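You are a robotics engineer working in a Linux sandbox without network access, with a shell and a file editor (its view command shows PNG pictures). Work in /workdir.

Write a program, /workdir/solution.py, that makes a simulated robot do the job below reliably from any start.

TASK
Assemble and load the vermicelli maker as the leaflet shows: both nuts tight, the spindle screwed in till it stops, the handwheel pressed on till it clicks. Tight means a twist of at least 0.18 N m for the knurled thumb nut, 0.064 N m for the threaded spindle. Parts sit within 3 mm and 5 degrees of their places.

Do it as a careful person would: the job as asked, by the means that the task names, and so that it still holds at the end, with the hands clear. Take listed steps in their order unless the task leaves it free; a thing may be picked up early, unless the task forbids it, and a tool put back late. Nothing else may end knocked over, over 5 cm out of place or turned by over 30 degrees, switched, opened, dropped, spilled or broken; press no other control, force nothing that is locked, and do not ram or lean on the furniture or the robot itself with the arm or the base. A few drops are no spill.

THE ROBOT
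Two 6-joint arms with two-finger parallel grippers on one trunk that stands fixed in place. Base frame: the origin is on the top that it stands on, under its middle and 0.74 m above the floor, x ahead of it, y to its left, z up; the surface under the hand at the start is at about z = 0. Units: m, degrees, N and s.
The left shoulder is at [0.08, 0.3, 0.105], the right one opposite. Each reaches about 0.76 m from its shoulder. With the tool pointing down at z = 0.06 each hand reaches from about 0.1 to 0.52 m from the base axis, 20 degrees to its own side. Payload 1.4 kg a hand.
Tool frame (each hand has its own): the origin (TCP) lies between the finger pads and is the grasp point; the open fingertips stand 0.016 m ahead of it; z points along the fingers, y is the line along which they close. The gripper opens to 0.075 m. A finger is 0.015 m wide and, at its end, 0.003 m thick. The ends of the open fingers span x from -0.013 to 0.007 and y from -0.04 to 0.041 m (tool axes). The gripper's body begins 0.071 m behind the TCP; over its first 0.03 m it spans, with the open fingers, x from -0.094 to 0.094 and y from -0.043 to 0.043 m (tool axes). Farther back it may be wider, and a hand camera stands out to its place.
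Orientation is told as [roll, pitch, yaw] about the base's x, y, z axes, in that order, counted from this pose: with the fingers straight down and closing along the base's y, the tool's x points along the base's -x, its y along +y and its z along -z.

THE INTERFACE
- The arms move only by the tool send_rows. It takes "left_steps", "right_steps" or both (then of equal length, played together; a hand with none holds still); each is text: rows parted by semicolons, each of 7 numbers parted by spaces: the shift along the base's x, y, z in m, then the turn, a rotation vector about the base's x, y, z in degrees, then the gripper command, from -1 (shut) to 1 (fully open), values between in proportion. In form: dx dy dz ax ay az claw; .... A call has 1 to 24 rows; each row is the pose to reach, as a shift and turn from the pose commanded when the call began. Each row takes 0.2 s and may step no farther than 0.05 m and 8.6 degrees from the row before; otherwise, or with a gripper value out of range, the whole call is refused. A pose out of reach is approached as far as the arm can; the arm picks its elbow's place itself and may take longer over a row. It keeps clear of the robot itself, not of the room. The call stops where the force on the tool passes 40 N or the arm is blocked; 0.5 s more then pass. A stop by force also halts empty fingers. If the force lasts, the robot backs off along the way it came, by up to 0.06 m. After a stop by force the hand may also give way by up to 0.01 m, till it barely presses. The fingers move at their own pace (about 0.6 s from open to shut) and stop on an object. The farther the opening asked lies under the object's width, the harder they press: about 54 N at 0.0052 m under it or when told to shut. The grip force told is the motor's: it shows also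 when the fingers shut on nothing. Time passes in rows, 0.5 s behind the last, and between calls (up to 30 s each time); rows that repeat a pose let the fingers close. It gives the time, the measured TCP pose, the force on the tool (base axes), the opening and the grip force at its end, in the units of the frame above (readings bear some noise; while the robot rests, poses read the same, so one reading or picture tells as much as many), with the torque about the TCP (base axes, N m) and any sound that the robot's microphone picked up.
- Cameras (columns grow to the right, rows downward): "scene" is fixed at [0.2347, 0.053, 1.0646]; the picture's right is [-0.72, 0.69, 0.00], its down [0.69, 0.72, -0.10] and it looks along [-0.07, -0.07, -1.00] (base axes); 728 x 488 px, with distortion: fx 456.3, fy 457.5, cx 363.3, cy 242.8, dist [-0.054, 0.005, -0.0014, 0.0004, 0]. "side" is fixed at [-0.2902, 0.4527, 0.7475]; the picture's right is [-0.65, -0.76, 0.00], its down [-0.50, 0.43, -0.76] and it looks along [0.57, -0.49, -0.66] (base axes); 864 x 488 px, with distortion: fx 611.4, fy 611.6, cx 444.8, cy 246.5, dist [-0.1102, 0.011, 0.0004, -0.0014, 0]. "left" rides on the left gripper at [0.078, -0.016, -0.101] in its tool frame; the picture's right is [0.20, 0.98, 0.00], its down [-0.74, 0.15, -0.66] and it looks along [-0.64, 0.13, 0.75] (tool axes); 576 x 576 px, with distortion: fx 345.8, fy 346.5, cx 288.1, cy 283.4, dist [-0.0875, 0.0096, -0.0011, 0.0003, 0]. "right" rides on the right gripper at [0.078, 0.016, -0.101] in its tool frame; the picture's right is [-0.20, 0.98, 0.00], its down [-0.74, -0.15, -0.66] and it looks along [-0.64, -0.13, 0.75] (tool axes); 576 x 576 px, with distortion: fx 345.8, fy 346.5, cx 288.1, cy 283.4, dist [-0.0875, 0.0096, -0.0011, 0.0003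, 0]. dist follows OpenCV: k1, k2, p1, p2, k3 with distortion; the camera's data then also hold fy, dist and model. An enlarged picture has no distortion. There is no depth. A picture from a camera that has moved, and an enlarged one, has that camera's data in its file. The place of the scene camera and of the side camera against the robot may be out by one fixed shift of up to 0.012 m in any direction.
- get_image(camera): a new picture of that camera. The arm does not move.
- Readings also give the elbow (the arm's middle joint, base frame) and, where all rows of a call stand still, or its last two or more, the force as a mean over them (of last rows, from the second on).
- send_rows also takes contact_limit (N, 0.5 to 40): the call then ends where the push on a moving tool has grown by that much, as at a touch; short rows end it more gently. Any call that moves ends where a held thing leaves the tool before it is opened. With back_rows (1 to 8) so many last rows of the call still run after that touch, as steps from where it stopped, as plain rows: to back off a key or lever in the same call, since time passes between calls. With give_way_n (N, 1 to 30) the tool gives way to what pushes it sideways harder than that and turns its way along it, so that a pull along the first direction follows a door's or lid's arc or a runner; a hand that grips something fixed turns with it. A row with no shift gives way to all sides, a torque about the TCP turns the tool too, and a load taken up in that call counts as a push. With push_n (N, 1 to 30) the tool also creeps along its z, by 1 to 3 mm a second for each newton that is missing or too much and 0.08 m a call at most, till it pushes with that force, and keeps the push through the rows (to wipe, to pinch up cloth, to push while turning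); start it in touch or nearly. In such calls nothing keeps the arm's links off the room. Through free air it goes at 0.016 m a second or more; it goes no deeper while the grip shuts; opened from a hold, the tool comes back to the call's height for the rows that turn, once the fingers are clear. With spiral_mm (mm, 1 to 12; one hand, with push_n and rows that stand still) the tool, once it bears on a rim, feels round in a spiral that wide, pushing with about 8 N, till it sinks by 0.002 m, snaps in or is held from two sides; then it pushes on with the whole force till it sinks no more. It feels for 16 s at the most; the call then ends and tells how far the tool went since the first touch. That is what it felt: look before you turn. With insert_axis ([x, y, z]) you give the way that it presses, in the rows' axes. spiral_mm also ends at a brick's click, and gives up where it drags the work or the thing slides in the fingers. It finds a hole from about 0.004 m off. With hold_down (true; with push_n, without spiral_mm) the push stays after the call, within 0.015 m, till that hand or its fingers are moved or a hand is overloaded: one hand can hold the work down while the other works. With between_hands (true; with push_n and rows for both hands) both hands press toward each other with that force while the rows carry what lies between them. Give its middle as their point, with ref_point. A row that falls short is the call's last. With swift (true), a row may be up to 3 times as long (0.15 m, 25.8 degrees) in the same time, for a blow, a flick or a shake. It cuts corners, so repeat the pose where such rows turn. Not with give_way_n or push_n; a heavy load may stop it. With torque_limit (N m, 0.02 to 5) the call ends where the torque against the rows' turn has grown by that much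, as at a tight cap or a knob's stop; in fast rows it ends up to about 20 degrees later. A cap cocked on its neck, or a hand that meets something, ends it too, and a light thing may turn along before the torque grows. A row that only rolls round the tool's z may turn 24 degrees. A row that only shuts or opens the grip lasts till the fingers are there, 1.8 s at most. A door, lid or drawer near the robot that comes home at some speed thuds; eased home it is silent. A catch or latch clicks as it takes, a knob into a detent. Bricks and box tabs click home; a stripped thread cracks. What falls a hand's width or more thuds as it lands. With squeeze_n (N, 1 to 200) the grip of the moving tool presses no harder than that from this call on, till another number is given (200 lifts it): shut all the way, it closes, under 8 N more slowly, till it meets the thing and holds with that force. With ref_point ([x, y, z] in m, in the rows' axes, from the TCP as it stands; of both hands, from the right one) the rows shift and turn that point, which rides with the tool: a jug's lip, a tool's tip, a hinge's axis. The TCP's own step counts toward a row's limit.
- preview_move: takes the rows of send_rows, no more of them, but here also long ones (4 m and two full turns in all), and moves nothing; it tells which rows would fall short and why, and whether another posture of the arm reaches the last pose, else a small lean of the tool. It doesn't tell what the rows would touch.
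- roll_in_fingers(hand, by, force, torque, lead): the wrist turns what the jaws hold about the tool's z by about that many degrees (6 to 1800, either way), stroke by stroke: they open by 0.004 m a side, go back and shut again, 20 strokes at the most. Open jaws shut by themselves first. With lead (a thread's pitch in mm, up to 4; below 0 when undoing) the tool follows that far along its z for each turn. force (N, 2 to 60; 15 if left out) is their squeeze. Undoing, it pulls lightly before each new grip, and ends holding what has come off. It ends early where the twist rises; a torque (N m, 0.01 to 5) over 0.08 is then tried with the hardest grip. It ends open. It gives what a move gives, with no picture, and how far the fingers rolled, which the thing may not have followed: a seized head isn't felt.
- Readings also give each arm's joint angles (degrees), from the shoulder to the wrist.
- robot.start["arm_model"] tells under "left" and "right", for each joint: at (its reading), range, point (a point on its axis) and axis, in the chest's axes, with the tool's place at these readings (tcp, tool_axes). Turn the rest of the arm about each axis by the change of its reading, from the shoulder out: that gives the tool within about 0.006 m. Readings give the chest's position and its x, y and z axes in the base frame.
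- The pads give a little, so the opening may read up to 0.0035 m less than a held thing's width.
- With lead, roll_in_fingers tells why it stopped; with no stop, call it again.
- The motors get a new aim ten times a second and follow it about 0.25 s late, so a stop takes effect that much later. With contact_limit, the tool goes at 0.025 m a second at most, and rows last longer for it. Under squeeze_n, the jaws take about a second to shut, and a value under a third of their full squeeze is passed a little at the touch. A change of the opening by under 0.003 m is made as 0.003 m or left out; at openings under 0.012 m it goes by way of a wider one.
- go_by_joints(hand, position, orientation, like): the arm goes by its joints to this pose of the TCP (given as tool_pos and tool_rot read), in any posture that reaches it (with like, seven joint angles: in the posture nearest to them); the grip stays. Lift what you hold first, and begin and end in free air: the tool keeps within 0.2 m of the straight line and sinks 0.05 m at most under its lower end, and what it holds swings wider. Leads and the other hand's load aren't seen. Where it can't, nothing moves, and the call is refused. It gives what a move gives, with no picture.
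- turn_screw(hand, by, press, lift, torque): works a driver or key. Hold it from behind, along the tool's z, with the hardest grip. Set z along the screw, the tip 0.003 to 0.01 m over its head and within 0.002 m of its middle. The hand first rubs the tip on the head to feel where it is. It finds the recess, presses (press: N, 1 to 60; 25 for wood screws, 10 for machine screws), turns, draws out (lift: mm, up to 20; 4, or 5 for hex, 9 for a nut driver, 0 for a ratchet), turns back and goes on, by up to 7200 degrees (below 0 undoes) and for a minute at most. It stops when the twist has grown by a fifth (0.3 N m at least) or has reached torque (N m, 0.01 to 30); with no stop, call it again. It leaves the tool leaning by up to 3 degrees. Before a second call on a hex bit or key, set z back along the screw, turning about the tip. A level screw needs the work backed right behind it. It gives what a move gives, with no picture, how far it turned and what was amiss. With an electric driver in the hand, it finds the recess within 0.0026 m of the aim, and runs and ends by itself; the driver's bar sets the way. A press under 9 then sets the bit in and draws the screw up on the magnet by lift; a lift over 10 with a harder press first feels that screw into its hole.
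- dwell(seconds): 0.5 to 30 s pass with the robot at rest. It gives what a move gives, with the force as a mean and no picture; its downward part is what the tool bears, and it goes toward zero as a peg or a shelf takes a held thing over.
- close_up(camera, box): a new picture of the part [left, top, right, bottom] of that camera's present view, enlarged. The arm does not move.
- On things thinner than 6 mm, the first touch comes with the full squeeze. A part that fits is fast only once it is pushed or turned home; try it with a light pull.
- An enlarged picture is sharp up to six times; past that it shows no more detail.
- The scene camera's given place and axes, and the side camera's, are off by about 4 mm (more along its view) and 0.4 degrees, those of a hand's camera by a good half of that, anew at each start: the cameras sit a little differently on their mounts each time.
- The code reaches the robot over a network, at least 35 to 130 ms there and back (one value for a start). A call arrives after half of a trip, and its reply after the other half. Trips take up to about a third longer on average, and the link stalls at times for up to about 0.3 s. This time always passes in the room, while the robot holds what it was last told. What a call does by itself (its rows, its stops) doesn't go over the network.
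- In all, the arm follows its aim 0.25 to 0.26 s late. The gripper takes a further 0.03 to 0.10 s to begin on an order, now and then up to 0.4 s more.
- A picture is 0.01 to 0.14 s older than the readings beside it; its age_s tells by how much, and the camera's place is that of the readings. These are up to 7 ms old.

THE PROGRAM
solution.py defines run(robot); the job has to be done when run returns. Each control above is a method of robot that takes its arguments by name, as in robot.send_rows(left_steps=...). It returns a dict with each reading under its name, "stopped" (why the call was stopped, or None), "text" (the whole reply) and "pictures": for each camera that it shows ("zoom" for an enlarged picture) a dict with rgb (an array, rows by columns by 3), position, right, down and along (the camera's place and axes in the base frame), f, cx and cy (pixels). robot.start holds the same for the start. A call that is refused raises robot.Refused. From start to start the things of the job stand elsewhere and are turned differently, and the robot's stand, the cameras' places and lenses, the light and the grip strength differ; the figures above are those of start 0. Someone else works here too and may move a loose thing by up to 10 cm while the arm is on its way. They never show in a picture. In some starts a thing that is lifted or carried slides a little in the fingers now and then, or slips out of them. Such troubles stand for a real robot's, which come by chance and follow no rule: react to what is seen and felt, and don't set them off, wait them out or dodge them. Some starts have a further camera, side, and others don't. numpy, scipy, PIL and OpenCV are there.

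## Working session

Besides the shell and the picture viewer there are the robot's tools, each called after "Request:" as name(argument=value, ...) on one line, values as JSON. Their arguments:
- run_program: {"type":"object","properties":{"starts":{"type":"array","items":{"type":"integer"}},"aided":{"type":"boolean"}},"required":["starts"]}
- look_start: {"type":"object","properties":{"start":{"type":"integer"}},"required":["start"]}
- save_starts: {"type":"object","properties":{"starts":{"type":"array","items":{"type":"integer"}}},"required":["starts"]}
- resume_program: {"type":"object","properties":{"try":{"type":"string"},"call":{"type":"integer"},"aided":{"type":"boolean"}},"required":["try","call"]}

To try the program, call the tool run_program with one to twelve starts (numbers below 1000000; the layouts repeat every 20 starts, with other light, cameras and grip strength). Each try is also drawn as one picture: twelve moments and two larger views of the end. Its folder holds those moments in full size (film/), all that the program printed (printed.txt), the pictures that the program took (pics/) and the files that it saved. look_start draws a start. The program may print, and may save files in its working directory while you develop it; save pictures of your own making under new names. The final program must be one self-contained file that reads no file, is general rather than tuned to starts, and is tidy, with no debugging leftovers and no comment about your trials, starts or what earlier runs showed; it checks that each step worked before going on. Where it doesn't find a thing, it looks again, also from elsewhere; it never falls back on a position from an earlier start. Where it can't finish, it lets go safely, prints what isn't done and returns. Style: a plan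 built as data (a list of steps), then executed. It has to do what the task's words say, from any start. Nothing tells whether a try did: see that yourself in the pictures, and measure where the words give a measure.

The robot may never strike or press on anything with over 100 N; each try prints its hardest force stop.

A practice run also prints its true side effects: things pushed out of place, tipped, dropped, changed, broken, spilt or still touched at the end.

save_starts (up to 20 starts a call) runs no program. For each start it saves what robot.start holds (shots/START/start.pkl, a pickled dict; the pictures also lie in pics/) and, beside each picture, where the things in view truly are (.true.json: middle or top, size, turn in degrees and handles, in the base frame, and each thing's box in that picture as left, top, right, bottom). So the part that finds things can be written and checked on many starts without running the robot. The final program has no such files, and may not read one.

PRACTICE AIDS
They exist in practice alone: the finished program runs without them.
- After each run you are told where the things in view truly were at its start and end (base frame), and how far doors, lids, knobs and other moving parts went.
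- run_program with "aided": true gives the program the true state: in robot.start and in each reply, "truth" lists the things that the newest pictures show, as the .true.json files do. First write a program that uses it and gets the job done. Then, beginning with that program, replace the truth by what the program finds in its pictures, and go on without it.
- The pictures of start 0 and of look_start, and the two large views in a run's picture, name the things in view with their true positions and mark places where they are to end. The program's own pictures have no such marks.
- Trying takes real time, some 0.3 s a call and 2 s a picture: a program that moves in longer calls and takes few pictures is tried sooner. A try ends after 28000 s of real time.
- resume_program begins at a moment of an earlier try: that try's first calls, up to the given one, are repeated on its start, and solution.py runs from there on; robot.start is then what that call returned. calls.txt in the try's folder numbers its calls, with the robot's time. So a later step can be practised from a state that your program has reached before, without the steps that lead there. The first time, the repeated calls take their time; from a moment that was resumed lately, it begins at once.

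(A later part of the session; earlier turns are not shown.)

```bash
cd /workdir; ls; ls runs | tail -30; wc -l work/p*.py
```

```text
__pycache__
pics
runs
shots
solution.py
start0
work
008_start0
009_start6
010_start6
011_start6
012_start6
013_start6
014_start6
015_start6
016_start6
017_start6
018_start6
019_start6
020_start6
021_start6
022_start6
023_start21
023_start22
023_start23
023_start28
023_start29
023_start30
023_start33
023_start35
023_start36
023_start39
024_start40
024_start41
024_start42
024_start46
024_start50
   108 work/p1_geom.py
   203 work/p2_shape.py
   135 work/p3_parts.py
   176 work/p4_view.py
   113 work/p5_chain.py
   252 work/p6_arm.py
   145 work/p7_cell.py
   409 work/p8_find.py
   699 work/p9_job.py
    29 work/probe2.py
    51 work/probe_lib.py
  2320 total
```

```bash
cd /workdir/work; cat p9_job.py
```

```text
# ---------------------------------------------------------------- the plan

@dataclass
class Step:
    """One thing to do. Heights are those of the part's foot, in the stand's frame (m, N, N m).

    The part begins to enter at mouth and ends at place; onto names the part that has the opening for it.
    With above_rim the fingers can't follow it in, and it drops the last bit.
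    """
    action: str
    part: str
    mouth: float
    place: float
    side: float = 0.0
    onto: str = None
    above_rim: bool = False
    pitch: float = 0.0
    twist: float = 0.0
    force: float = 0.0

    @property
    def kind(self):
        return self.part.split()[-1]


PLAN = [
    Step("lay", "die", 0.056, 0.050, above_rim=True),
    Step("lay", "barrel", 0.068, 0.054, onto="die"),
    Step("lay", "dough", 0.122, 0.054, onto="barrel", above_rim=True),
    Step("lay", "piston", 0.122, 0.112, onto="barrel"),
    Step("lay", "crossbar", 0.163, 0.141),
    Step("lay", "right nut", 0.163, 0.1587, side=-POST / 1000),
    Step("screw", "right nut", 0.1587, 0.151, side=-POST / 1000, pitch=0.00125, twist=0.18),
    Step("lay", "left nut", 0.163, 0.1587, side=POST / 1000),
    Step("screw", "left nut", 0.1587, 0.151, side=POST / 1000, pitch=0.00125, twist=0.18),
    Step("lay", "spindle", 0.157, 0.146, onto="crossbar"),
    Step("screw", "spindle", 0.146, 0.1363, onto="crossbar", pitch=0.00175, twist=0.064),
    Step("press", "handwheel", 0.2303, 0.2163, onto="spindle", force=38.0),
]


# ---------------------------------------------------------------- choosing how to hold a part

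HOVER = 0.005
ENOUGH_ROOM = 0.005
WIDE, NARROW = 0.022, 0.008


@dataclass
class Hold:
    """A way to take a part that lies at T; tool is in the part's frame, worth is mostly the room round the hand (m)."""
    worth: float
    arm: Arm
    grip: Grip
    T: np.ndarray
    tool: np.ndarray


def comfort(arm, joints):
    return 0.0002 * min(12, *(arm.chain.margin(q) for q in joints)) - 0.00002 * abs(joints[0][5])


def within_wrist(arm, tool):
    """A quick test that leaves out the attitudes which face the arm's own foot."""
    outward = unit(tool[:2, 3] - arm.chain.base[:2])
    return outward @ tool[:2, 2] > -0.7 and np.hypot(*tool[:2, 2]) - outward @ tool[:2, 0] > -0.4


class Planner:
    """Rates the ways to pick up, put in and set down the part of one step."""

    def __init__(self, cell, step):
        self.cell, self.step, self.shape = cell, step, SHAPES[step.kind]

    @property
    def centre(self):
        """Where the opening for the part is, in the stand's frame."""
        step, under = self.step, self.cell.mounted.get(self.step.onto)
        if under is None:
            return np.array([0.0, step.side, step.mouth])
        axis = under.T[:3, 2] if step.onto == "barrel" else UP
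        return under.T[:3, 3] + axis * (step.mouth - under.T[2, 3]) / axis[2]

    def lowest(self, grip, held):
        """How deep the hand may carry the part."""
        fingers = apply(inv(held), hand_skin(round(1000 * grip.width), 1, 3))
        over_rim = fingers[np.hypot(*fingers[:, :2].T) < self.shape.high[0] + 0.012, 2].min()
        return max(self.step.place, self.step.mouth - over_rim + 0.0015) if self.step.above_rim else self.step.place

    def placing(self, arm, grip, held, without=()):
        """How well the arm can put the part in, and the tool's pose over the mouth at the best turn about its axis."""
        cell, step, best = self.cell, self.step, (-np.inf, None)
        obstacles = cell.obstacles(arm, without, with_arm=False)
        centre, lowest = self.centre, self.lowest(grip, held)
        for spin in (0, 180) if step.kind == "crossbar" else range(-180, 180, 10):
            high, low = (cell.stand @ pose([*centre[:2], z], rot([0, 0, spin])) @ inv(held) for z in (step.mouth + HOVER, lowest))
            joints = arm.reach_all([shifted(high, 0.012 * UP), low]) if within_wrist(arm, high) else None
            if joints:
                room = min(arm.clearance(q, obstacles, gap=grip.opening(NARROW), spacing=6, loaded=False) for q in joints)
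                pushing = arm.chain.margin(arm.chain.bearing(joints[1], apply(cell.stand, centre), -step.force * UP))
                worth = min(room, 0.016) + comfort(arm, joints) + 0.0005 * min(pushing - 3, 0)
                best = max(best, (worth, high), key=lambda o: o[0])
        return best

    def picking(self, arm, grip, T, tool, obstacles):
        """How well the arm can take a part that lies at T."""
        goal = T @ tool
        if goal[2, 2] > -0.45 or not within_wrist(arm, goal):
            return -np.inf
        joints = arm.reach_all([goal, goal @ pose([0, 0, -0.045]), shifted(goal, 0.035 * UP)])
        if not joints:
            return -np.inf
        room = min(arm.clearance(q, obstacles, gap=grip.opening(more), spacing=6)
                   for q, more in ((joints[0], WIDE), (joints[0], 0.0), (joints[1], WIDE)))
        return min(room, 0.016) + comfort(arm, joints) - 0.004 * abs(goal[2, 1])

    def pickings(self, arm, part, usual):
        """For each grip and lean, usual or not, the best way round the part."""
        obstacles = self.cell.obstacles(arm, [part], with_arm=False)
        ends = [part.T] + [turned(part.T, 180 * part.T[:3, 0], part.middle)] * (part.kind in REVERSIBLE)
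        for grip, T in itertools.product(GRIPS[part.kind], ends):
            leans = grip.leans if usual else [lean for lean in range(-170, 181, 10) if lean not in grip.leans]
            for lean, sideways in itertools.product(leans, grip.sideways):
                tools = [grip.tool(spin, lean, sideways) for spin in grip.spins]
                fingers = apply(tools[0], hand_skin(round(1000 * grip.opening(0.006)), arm.mirror, 3))
                if usual or self.shape.distance(fingers).min() > 0.001:
                    worth, tool = max(((self.picking(arm, grip, T, tool, obstacles), tool) for tool in tools), key=lambda o: o[0])
                    if worth > ENOUGH_ROOM:
                        log('    picking', arm.side, grip.pads, lean, sideways, mm(worth)) if DBG.get('verbose') else None #dbg
                        yield Hold(worth, arm, grip, T, tool)

    def direct_hold(self, part):
        """The hold that suits both the picking and the placing, if there is one."""
        options = []
        arms = sorted(self.cell.arms, key=lambda a: np.linalg.norm(a.chain.base - part.middle))
        for arm, usual in itertools.product(arms, (True, False)):
            for hold in self.pickings(arm, part, usual):
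                placing = self.placing(arm, hold.grip, inv(hold.tool), [part])[0] if hold.tool[2, 2] < 0.2 else -np.inf
                if placing > ENOUGH_ROOM:
                    options.append((min(hold.worth, placing) + 0.2 * (hold.worth + placing) + 0.003 * hold.tool[2, 2] ** 2, hold))
                    log('  hold', arm.side, hold.grip.pads, round(angle(hold.tool[:3, 2], -UP)), mm(hold.worth), mm(placing)) #dbg
            if any(worth > 0.013 for worth, _ in options):
                break
        return max(options, key=lambda o: o[0], default=(0, None))[1]

    def attitudes(self, arm, grip, held):
        """The tool's leans at which it can set the part down, each with the part's pose; the most upright first."""
        hand, corners, options = hand_skin(round(1000 * grip.opening(WIDE)), arm.mirror, 10), np.vstack(self.shape.corners), []
        for lean in range(-60, 61, 5):
            T = pose(rotation=leaning(0, lean) @ held[:3, :3])
            T[:3, 3] = -apply(T, self.shape.middle) * (1, 1, 0) - apply(T, corners)[:, 2].min() * UP
            if (apply(T @ inv(held), hand)[:, 2] + fingertip_allowance(hand)).min() > 0.007:
                options.append(T)
        return sorted(options, key=tilt)

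    def laying(self, arm, grip, held, without=()):
        """Where the arm can set the part down most nearly upright, or None."""
        obstacles, spots = self.cell.obstacles(arm, without, with_arm=False), self.cell.free_spots(arm)
        outline = self.shape.edges(UP, 0.008)[0]
        for T, spot, yaw in itertools.product(self.attitudes(arm, grip, held), spots, (0, 30, -30, 60, -60, 90, -90)):
            place = pose(spot, rot([0, 0, heading(spot - arm.chain.base) + yaw])) @ T
            tool = place @ inv(held)
            free = obstacles.distance(apply(place, outline) + 0.006 * UP).min() > 0.004
            joints = free and arm.reach_all([tool, shifted(tool, 0.03 * UP), tool @ pose([0, 0, -0.04])])
            if joints and all(arm.clearance(q, obstacles, gap=grip.opening(WIDE), loaded=False) > 0.007 for q in joints):
                return place
        return None

    def turning_hold(self, part):
        """The hold with which a part can be set down most nearly upright, if that is any gain."""
        holds = [hold for arm in self.cell.arms for usual in (True, False) for hold in self.pickings(arm, part, usual)]
        bounds = [min(map(tilt, self.attitudes(hold.arm, hold.grip, inv(hold.tool))), default=180) for hold in holds]
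        best, least = None, np.inf
        for bound, hold in sorted(zip(bounds, holds), key=lambda o: o[0] - 1000 * o[1].worth):
            place = self.laying(hold.arm, hold.grip, inv(hold.tool), [part]) if bound - 1000 * hold.worth < least else None
            if place is not None and tilt(place) < max(tilt(hold.T) - 30, 12) and tilt(place) - 1000 * hold.worth < least:
                best, least = hold, tilt(place) - 1000 * hold.worth
                log('  turning', hold.arm.side, hold.grip.pads, round(angle(hold.tool[:3, 2], -UP)), mm(hold.worth), round(tilt(place)), mm(place[:3, 3])) #dbg
        return best


class Strokes:
    """Turns a part on its thread, stroke by stroke, with the hand swinging about the thread's axis."""

    SQUEEZE_PER_TWIST = 90.0

    def __init__(self, planner, arm):
        self.planner, self.arm, self.cell, step = planner, arm, planner.cell, planner.step
        self.grip = GRIPS[step.kind][0]
        self.open = self.grip.opening(0.011)
        obstacles = Group(self.cell.things(without=[self.cell.mounted[step.part]]))
        home = heading(apply(inv(self.cell.stand), arm.chain.base) - planner.centre) + 180
        options = [(-np.inf, None, 0, 0)]
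        for lean in range(20, 46, 5):
            self.hold, run = self.grip.tool(0, lean), []
            for spin in home + np.arange(-110, 111, 5):
                joints = [arm.errors.joints(self.tool(spin, z)) for z in (step.place, step.mouth + 0.002)]
                free = all(margin > 5 for _, margin in joints) and arm.clearance(joints[0][0], obstacles, gap=self.open) > 0.008
                run = run + [spin] if free else []
                if run:
                    options.append((min(run[-1] - run[0], 130) - 0.5 * lean, self.hold, run[-1], max(run[0], run[-1] - 130)))
        self.worth, self.hold, self.first, self.last = max(options, key=lambda o: o[0])
        self.spin = self.middle = (self.first + self.last) / 2
        self.height, self.advance = step.mouth, step.pitch * (self.first - self.last) / 360

    def tool(self, spin, height):
        return self.cell.stand @ pose([*self.planner.centre[:2], height], rot([0, 0, spin])) @ self.hold

    def arc(self, spin, stride, descent=0.0):
        """Rows that swing the hand on to another turn, sinking on the way."""
        count, rows = int(abs(spin - self.spin) / stride) + 2, [self.arm.aim]
        for turn, z in zip(np.linspace(self.spin, spin, count), self.height - np.linspace(0, descent, count)):
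            rows.append(self.arm.errors.joints(self.tool(turn, z), rows[-1])[0])
        self.spin, self.height = spin, self.height - descent
        return rows[1:]

    def turn(self, count, squeeze):
        """Quick strokes with a light grip, which slips once the part is home."""
        for _ in range(count):
            back = self.arc(self.first, 17)
            forth = self.arc(self.last, 17, np.clip(self.height - self.planner.step.place, 0, self.advance))
            self.arm.follow(back + [back[-1]] + forth, [self.open] * (len(back) + 1) + [0.0] * len(forth), swift=True, squeeze_n=squeeze)
            log('    stroke', mm(self.height), mm(self.arm.gap), self.arm.reading[self.arm.side + '_moment']) #dbg
        self.release()

    def release(self):
        self.arm.grip(self.open)
        self.arm.follow(self.arc(self.middle, 7))

    def resistance(self):
        """The torque against a slow turn, as the motors tell it."""
        torques = []
        for _ in range(3):
            self.arm.follow(self.arc(self.spin - 8, 1.0))
            torques.append(self.arm.reading[self.arm.side + "_moment"][2])
        log('    resistance', torques, mm(self.arm.gap), self.arm.reading[self.arm.side + '_grasp_force']) #dbg
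        return np.mean(torques[1:])

    def tighten(self, twist):
        """Turn slowly with a grip that slips at about this twist. Gives the twist that was felt beyond the arm's friction."""
        felt = []
        for opening in (self.open, 0.0):
            self.arm.follow(self.arc(self.middle + 14, 7))
            self.arm.grip(opening, squeeze_n=self.SQUEEZE_PER_TWIST * twist)
            felt.append(self.resistance())
        self.release()
        return felt[1] - felt[0]


# ---------------------------------------------------------------- carrying out a step

class Worker:
    """Carries out one step with whichever arm suits it; the other arm watches."""

    ATTEMPTS = 8

    def __init__(self, survey, step):
        self.survey, self.cell, self.step = survey, survey.cell, step
        self.planner, self.shape = Planner(survey.cell, step), SHAPES[step.kind]
        self.arm = self.part = self.grip = None
        self.over_stand = False

    def carry_out(self):
        """Do the step; when something goes wrong, go on from wherever the part then is."""
        for attempt in range(self.ATTEMPTS):
            try:
                if attempt:
                    self.recover()
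                return getattr(self, self.step.action)()
            except Trouble as trouble:
                print(f"{self.step.action} the {self.step.part}: {trouble}")
                log('TROUBLE', trouble) #dbg
        raise Trouble(f"{self.ATTEMPTS} attempts failed")

    @property
    def holding(self):
        return self.arm is not None and self.arm.load is not None

    def recover(self):
        """Get both arms into free room, and find out whether the part is still in the fingers."""
        cell = self.cell
        if self.holding and not (self.gripped() and self.see_load()):
            self.arm.load = None
        if self.arm and not self.holding:
            self.arm.grip(max(self.arm.opening, self.grip.opening(NARROW)))
        elif self.over_stand:
            self.rise()
        if self.over_stand:
            cell.other(self.arm).barred.append(cell.other(self.arm).aim)
        for arm in cell.arms:
            arm.back_off()
        self.survey.find_stand()

    # ------------------------------------------------ picking up and setting down
< truncated lines 297-400 >
...aise Trouble("it can't be found")

    def fetch(self):
        """Take the part so that it can be put in, standing it up first where it lies badly."""
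        cell, planner = self.cell, self.planner
        for _ in range(8):
            if self.holding:
                if planner.placing(self.arm, self.grip, self.arm.held)[0] > 0.002:
                    return
                self.set_down()
            self.locate()
            if self.step.part in cell.mounted:
                return
            self.part = min(cell.lying(self.step.kind), key=lambda t: tilt(t.T))
            direct = planner.direct_hold(self.part)
            hold = direct or planner.turning_hold(self.part)
            if hold is None:
                self.survey.disproved.append(cell.loose.pop(self.part.name))
                raise Trouble("no way to take it")
            if self.approach(hold):
                self.close_on(hold)
                if not direct:
                    self.set_down()
        raise Trouble("it can't be taken the right way")

    # ------------------------------------------------ watching the work at the stand

    def post_watcher(self, joints):
        """Bring the other hand's camera to where it sees the mouth from another side, clear of these postures."""
        cell, arm, watcher = self.cell, self.arm, self.cell.other(self.arm)
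        target = apply(cell.stand, self.planner.centre)
        obstacles = Group(cell.things() + [piece for q in [arm.q, *joints] for piece in arm.body(q)])
        hiding = Group(cell.things(without=[self.part]) + arm.body(joints[0]))
        wanted, near = target + HOVER * UP + self.shape.edges(UP, 0.008)[0], around(target, 0.04)
        own_ray = apply(arm.errors.true(joints[0]), arm.mount[:3, 3]) - target

        def worth(option):
            q, camera = option
            apart = np.sin(np.radians(angle((camera - target) * (1, 1, 0), own_ray * (1, 1, 0))))
            fingers = hand_shape(75, watcher.mirror, False).hides(apply(inv(watcher.errors.true(q)), near), watcher.mount[:3, 3], 0.0)
            return (0.6 * apart - hiding.hides(wanted, camera, 0.001).mean() - fingers.mean()
                    - 2 * abs(np.linalg.norm(camera - target) - 0.26) + 10 * comfort(watcher, [q]))

        options = sorted(cell.viewpoints(watcher, target, (0.22, 0.26, 0.3, 0.34), (20, 32, 44)), key=worth, reverse=True)
        q = next((q for need in (0.03, 0.018) for q, _ in options if watcher.clearance(q, obstacles) > need), None)
        if q is None:
            raise Trouble("no place to watch from")
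        watcher.grip(FULL_OPENING)
        watcher.travel(q)

    def pictures(self, wide):
        """Close pictures of the mouth from both hands, placed in the stand's frame."""
        cell, views = self.cell, []
        for eye in (cell.other(self.arm).eye, self.arm.eye):
            if wide:
                eye.stand = None
                found = cell.see_stand(eye, [view := eye.zoom(cell.stand_corners())], 0.012)
                log('  wide', eye.name, round(found.score, 2), found.count, dd(found.T, cell.stand)); keep('wide' + eye.name, cell.assembly(), found.T, [view], cell.hands(eye)) #dbg
                if found.score < 0.4:
                    raise Trouble("the stand is not where it was")
                eye.stand = found.T
            middle = apply(eye.stand, self.planner.centre + 0.25 * self.shape.high[2] * UP)
            view = eye.zoom(around(middle, max(0.045, self.part.radius + 0.012)))
            found = cell.see_stand(eye, [view], loose=(0.001, 0.15, 0.3))
            log('  near', eye.name, round(found.score, 2), found.count, dd(found.T, eye.stand)); keep('near' + eye.name, cell.assembly(), found.T, [view], cell.hands(eye)) #dbg
            if found.score < 0.45 and not wide:
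                return self.pictures(True)
            eye.stand, view.T = found.T, inv(found.T) @ view.T
            views.append(view)
        cell.stand = self.arm.eye.stand
        return views

    def measure(self, views, guesses, depths=(0,)):
        """The best fit of the part in the pictures, in the stand's frame."""
        cell, arm = self.cell, self.arm
        hand = hand_shape(round(arm.gap * 1000), arm.mirror, False), inv(cell.stand) @ arm.T
        blockers = [(cell.assembly(without=[self.part]), np.eye(4)), hand]
        fits = [fit_in_depth(self.look, T, views, stiffness(0.003, 4.0), blockers, views[1].eye, depths) for T in guesses]
        found = max(fits, key=lambda f: f.score)
        log('  part', round(found.score, 2), found.count, dd(found.T, guesses[0]), 'at', mm(found.T[:3, 3] - self.planner.centre), 'tilt', round(tilt(found.T), 1)); keep('part' + self.part.kind, self.look, found.T, views, blockers) #dbg
        return found

    def sight(self, wide=False):
        """Measure with both hand cameras where the part is in the stand's frame."""
        arm, views = self.arm, self.pictures(wide)
        guess = inv(self.cell.stand) @ arm.T @ arm.held if self.holding else self.part.T
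        found = self.measure(views, [guess])
        if wide or found.score < 0.6:
            found = max(found, self.measure(views, [guess], (-0.008, -0.004, 0.004, 0.008)), key=lambda f: f.score)
        if found.score < 0.35:
            raise Trouble("it is lost from sight")
        self.part.T = found.T
        if self.holding:
            arm.held = inv(arm.T) @ self.cell.stand @ found.T
        return found.T

    def seated(self, T):
        off = T[:3, 3] - [*self.planner.centre[:2], self.step.place]
        return np.hypot(*off[:2]) < 0.004 and abs(off[2]) < 0.0025 and tilt(T) < 4.5

    def search_stand(self):
        """Look for a part that was let go at the mouth: it may be in its place or lie askew there."""
        cell, step, centre = self.cell, self.step, self.planner.centre
        q = self.arm.reach(shifted(self.hover, 0.03 * UP))
        q = self.arm.reach(self.hover) if q is None else q
        self.arm.grip(FULL_OPENING)
        self.post_watcher([q])
        self.arm.travel(q)
        guesses = [pose([*centre[:2], z]) for z in np.linspace(step.place, step.mouth, 4)]
        guesses += [turned(guesses[-1], by * rot([0, 0, yaw])[:, 0]) for by in (12, 25) for yaw in range(0, 360, 60)]
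        found = self.measure(self.pictures(True), guesses)
        if found.score > 0.55 and self.seated(found.T):
            self.part.T, cell.mounted[step.part] = found.T, self.part
        elif found.score > 0.55:
            self.part.T = cell.stand @ found.T
            cell.add_loose(self.part)

    # ------------------------------------------------ putting in

    @property
    def height(self):
        """How high the held part's foot is in the stand's frame, by the arm's readings."""
        return (inv(self.cell.stand) @ self.arm.T @ self.arm.held)[2, 3]

    def tool_for(self, height):
        """The tool's pose that has the held part upright over the mouth, its foot at this height."""
        arm, stand = self.arm, self.cell.stand
        T = levelled(inv(stand) @ arm.T @ arm.held, [*self.planner.centre[:2], height])
        if self.step.kind == "crossbar":
            T = turned(T, [0, 0, -wrap(heading(T[:3, 0]), 180)])
        return stand @ T @ inv(arm.held)

    def line_up(self, wide):
        """Hover the part just over the mouth, by sight."""
        for attempt in range(3):
            T = self.sight(wide and not attempt)
            off = np.linalg.norm(T[:2, 3] - self.planner.centre[:2])
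            if off < 0.001 and tilt(T) < 1.0 and T[2, 3] < self.step.mouth + HOVER + 0.002:
                break
            self.arm.settle(self.tool_for(self.step.mouth + HOVER))

    def bring(self):
        arm = self.arm
        self.hover = self.planner.placing(arm, self.grip, arm.held)[1]
        q = arm.reach(shifted(self.hover, 0.012 * UP))
        self.post_watcher([q])
        self.over_stand = True
        arm.travel(q)
        if not (self.gripped() and self.see_load()):
            raise Trouble("it was lost on the way")
        self.line_up(True)

    def lower(self, height, force=0.0):
        arm = self.arm
        goal = self.tool_for(height)
        count = int(np.clip(np.linalg.norm(goal[:3, 3] - arm.T[:3, 3]) / 0.0012, 6, 16))
        arm.ease(arm.pressing(arm.line(goal, count, arm.q), force))
        log('  lowered', dd(arm.T, goal), arm.reading[arm.side + '_ft_force']) #dbg

    def rise(self):
        """Draw the held part straight up, clear of the mouth."""
        up = self.step.mouth + HOVER - self.height
        if up > 0:
            self.arm.ease(self.arm.line(shifted(self.arm.T, up * UP), 8, self.arm.q))

    def feel(self, radius, force):
        """Rub the part lightly round the mouth, in a spiral out and in again."""
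        arm = self.arm
        goal, path = self.tool_for(self.step.mouth - 0.001), [arm.q]
        for share in np.linspace(0, 1, 38):
            offset = radius * np.sin(np.pi * share) * rot([0, 0, 1080 * share])[:, 0]
            path += arm.line(shifted(goal, offset), 1, path[-1])
        arm.ease(arm.pressing(path[1:], force))
        log('  felt', dd(arm.T, goal), arm.reading[arm.side + '_ft_force']) #dbg

    def work_down(self, height, within):
        """Lower the held part to a height, rubbing it free where it catches. Gives whether it got there."""
        self.lower(height, 1.0)
        if self.height > height + 0.001:
            self.feel(self.spiral, 2.0)
        return self.sight()[2, 3] < height + within

    def insert(self):
        """Fetch the part and start it into its opening. Gives whether it is in the fingers; if not, it is in place."""
        step = self.step
        if step.part not in self.cell.mounted:
            self.fetch()
        if not self.holding:
            return False
        self.bring()
        for self.spiral in (0.002, 0.003, 0.002, 0.004):
            if self.work_down(step.mouth - 0.004, 0.002):
                return True
            self.rise()
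            self.line_up(False)
        raise Trouble("it does not go in")

    def let_go(self):
        """Open the fingers, draw back and see that the part is in its place."""
        arm, step = self.arm, self.step
        arm.ease([arm.q] * 2, 1.0)
        arm.grip(self.grip.opening(NARROW))
        arm.load = None
        arm.follow(arm.line(arm.errors.true(arm.aim) @ pose([0, 0, -0.02]), 5))
        dropped = pose([*self.part.T[:2, 3], step.place], self.part.T[:3, :3])
        self.cell.mounted[step.part], left, self.part.T = self.part, self.part.T, dropped
        found = self.measure(self.pictures(False), [dropped, left])
        self.part.T = found.T
        if found.score < 0.35 or not self.seated(found.T):
            del self.cell.mounted[step.part]
            raise Trouble("it is not in its place")

    # ------------------------------------------------ the actions

    def lay(self):
        if self.insert():
            lowest = self.planner.lowest(self.grip, self.arm.held)
            for _ in range(2):
                if self.height > lowest + 0.0008:
                    self.lower(lowest, 0.0 if self.step.above_rim else 1.5)
                    if self.sight()[2, 3] > lowest + 0.002:
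                        self.feel(0.002, 3.0)
            self.let_go()

    def press(self):
        if self.insert():
            arm, clicks = self.arm, self.cell.clicks
            for force in np.linspace(3, self.step.force, 8):
                aim = arm.pressing(arm.line(self.tool_for(self.height), 1, arm.q), force)[0]
                arm.follow(arm.trembling(list(np.linspace(arm.aim, aim, 6)[1:]) + [aim] * 4, 1.0, 0.6))
                log('  press', force, mm(self.height), arm.reading[arm.side + '_ft_force'], arm.reading[arm.side + '_moment'], round(arm.chain.margin(aim), 1), dd(arm.T, self.tool_for(self.height))) #dbg
                if self.cell.clicks > clicks:
                    break
            else:
                raise Trouble("it does not click")
            arm.follow(list(np.linspace(arm.aim, arm.q, 8)))
            self.sight()
            self.let_go()

    def screw(self):
        cell, step, last = self.cell, self.step, self.cell.last_arm
        self.part = cell.mounted[step.part]
        strokes = max((Strokes(self.planner, arm) for arm in cell.arms), key=lambda s: s.worth + 15 * (s.arm is last))
        if strokes.worth < 10:
            raise Trouble("no room to turn it")
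        arm, strokes.height = strokes.arm, self.part.T[2, 3]
        self.arm, self.grip = arm, strokes.grip
        log('  strokes', arm.side, round(strokes.first), round(strokes.last), round(angle(strokes.hold[:3, 2], -UP))) #dbg
        if arm is not last:
            cell.tuck(cell.other(arm))
        spins = strokes.middle, *np.linspace(strokes.first, strokes.last, 6)
        self.post_watcher([arm.errors.joints(strokes.tool(spin, strokes.height))[0] for spin in spins])
        arm.grip(strokes.open)
        arm.travel(arm.errors.joints(strokes.tool(strokes.middle, strokes.height) @ pose([0, 0, -0.022]))[0])
        strokes.height = self.sight(True)[2, 3]
        arm.ease(arm.line(strokes.tool(strokes.middle, strokes.height), 8))
        squeeze, twist = 9.0, 0.14 + step.twist
        for _ in range(30):
            before = strokes.height
            strokes.turn(int(np.clip((before - step.place) / strokes.advance + 2, 2, 7)), squeeze)
            self.part.T[2, 3] = strokes.height
            strokes.height = self.sight()[2, 3]
            if strokes.height < step.place + 0.0015:
                felt = strokes.tighten(twist)
                log('  tightened', twist, round(felt, 3)) #dbg
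                if felt > 0.05 + step.twist:
                    return arm.follow(arm.line(arm.errors.true(arm.aim) @ pose([0, 0, -0.025]), 5))
                twist = min(1.15 * twist, 0.5)
            elif before - strokes.height < strokes.advance:
                squeeze = min(1.6 * squeeze, 30.0)
        raise Trouble("it does not get tight")


def finish(cell, worker):
    """Set down what is still held and take the hands away."""
    try:
        if worker and worker.holding:
            worker.set_down()
        for arm in cell.arms:
            cell.tuck(arm)
    except Trouble as trouble:
        print(f"the hands could not be cleared: {trouble}")


def run(robot):
    cell = Cell(robot)
    survey, worker, todo = Survey(cell), None, list(PLAN)
    try:
        survey.begin()
        while todo:
            log('STEP', todo[0].action, todo[0].part); save(cell, survey, f'before_{len(PLAN) - len(todo)}') #dbg
            worker = Worker(survey, todo[0])
            worker.carry_out()
            cell.last_arm = worker.arm
            todo.pop(0)
    except Trouble as trouble:
        print(f"stopped: {trouble}. Not done: " + ", ".join(f"{step.action} the {step.part}" for step in todo))
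    finish(cell, worker)
    if not todo:
        print("the vermicelli maker is assembled and loaded")
```

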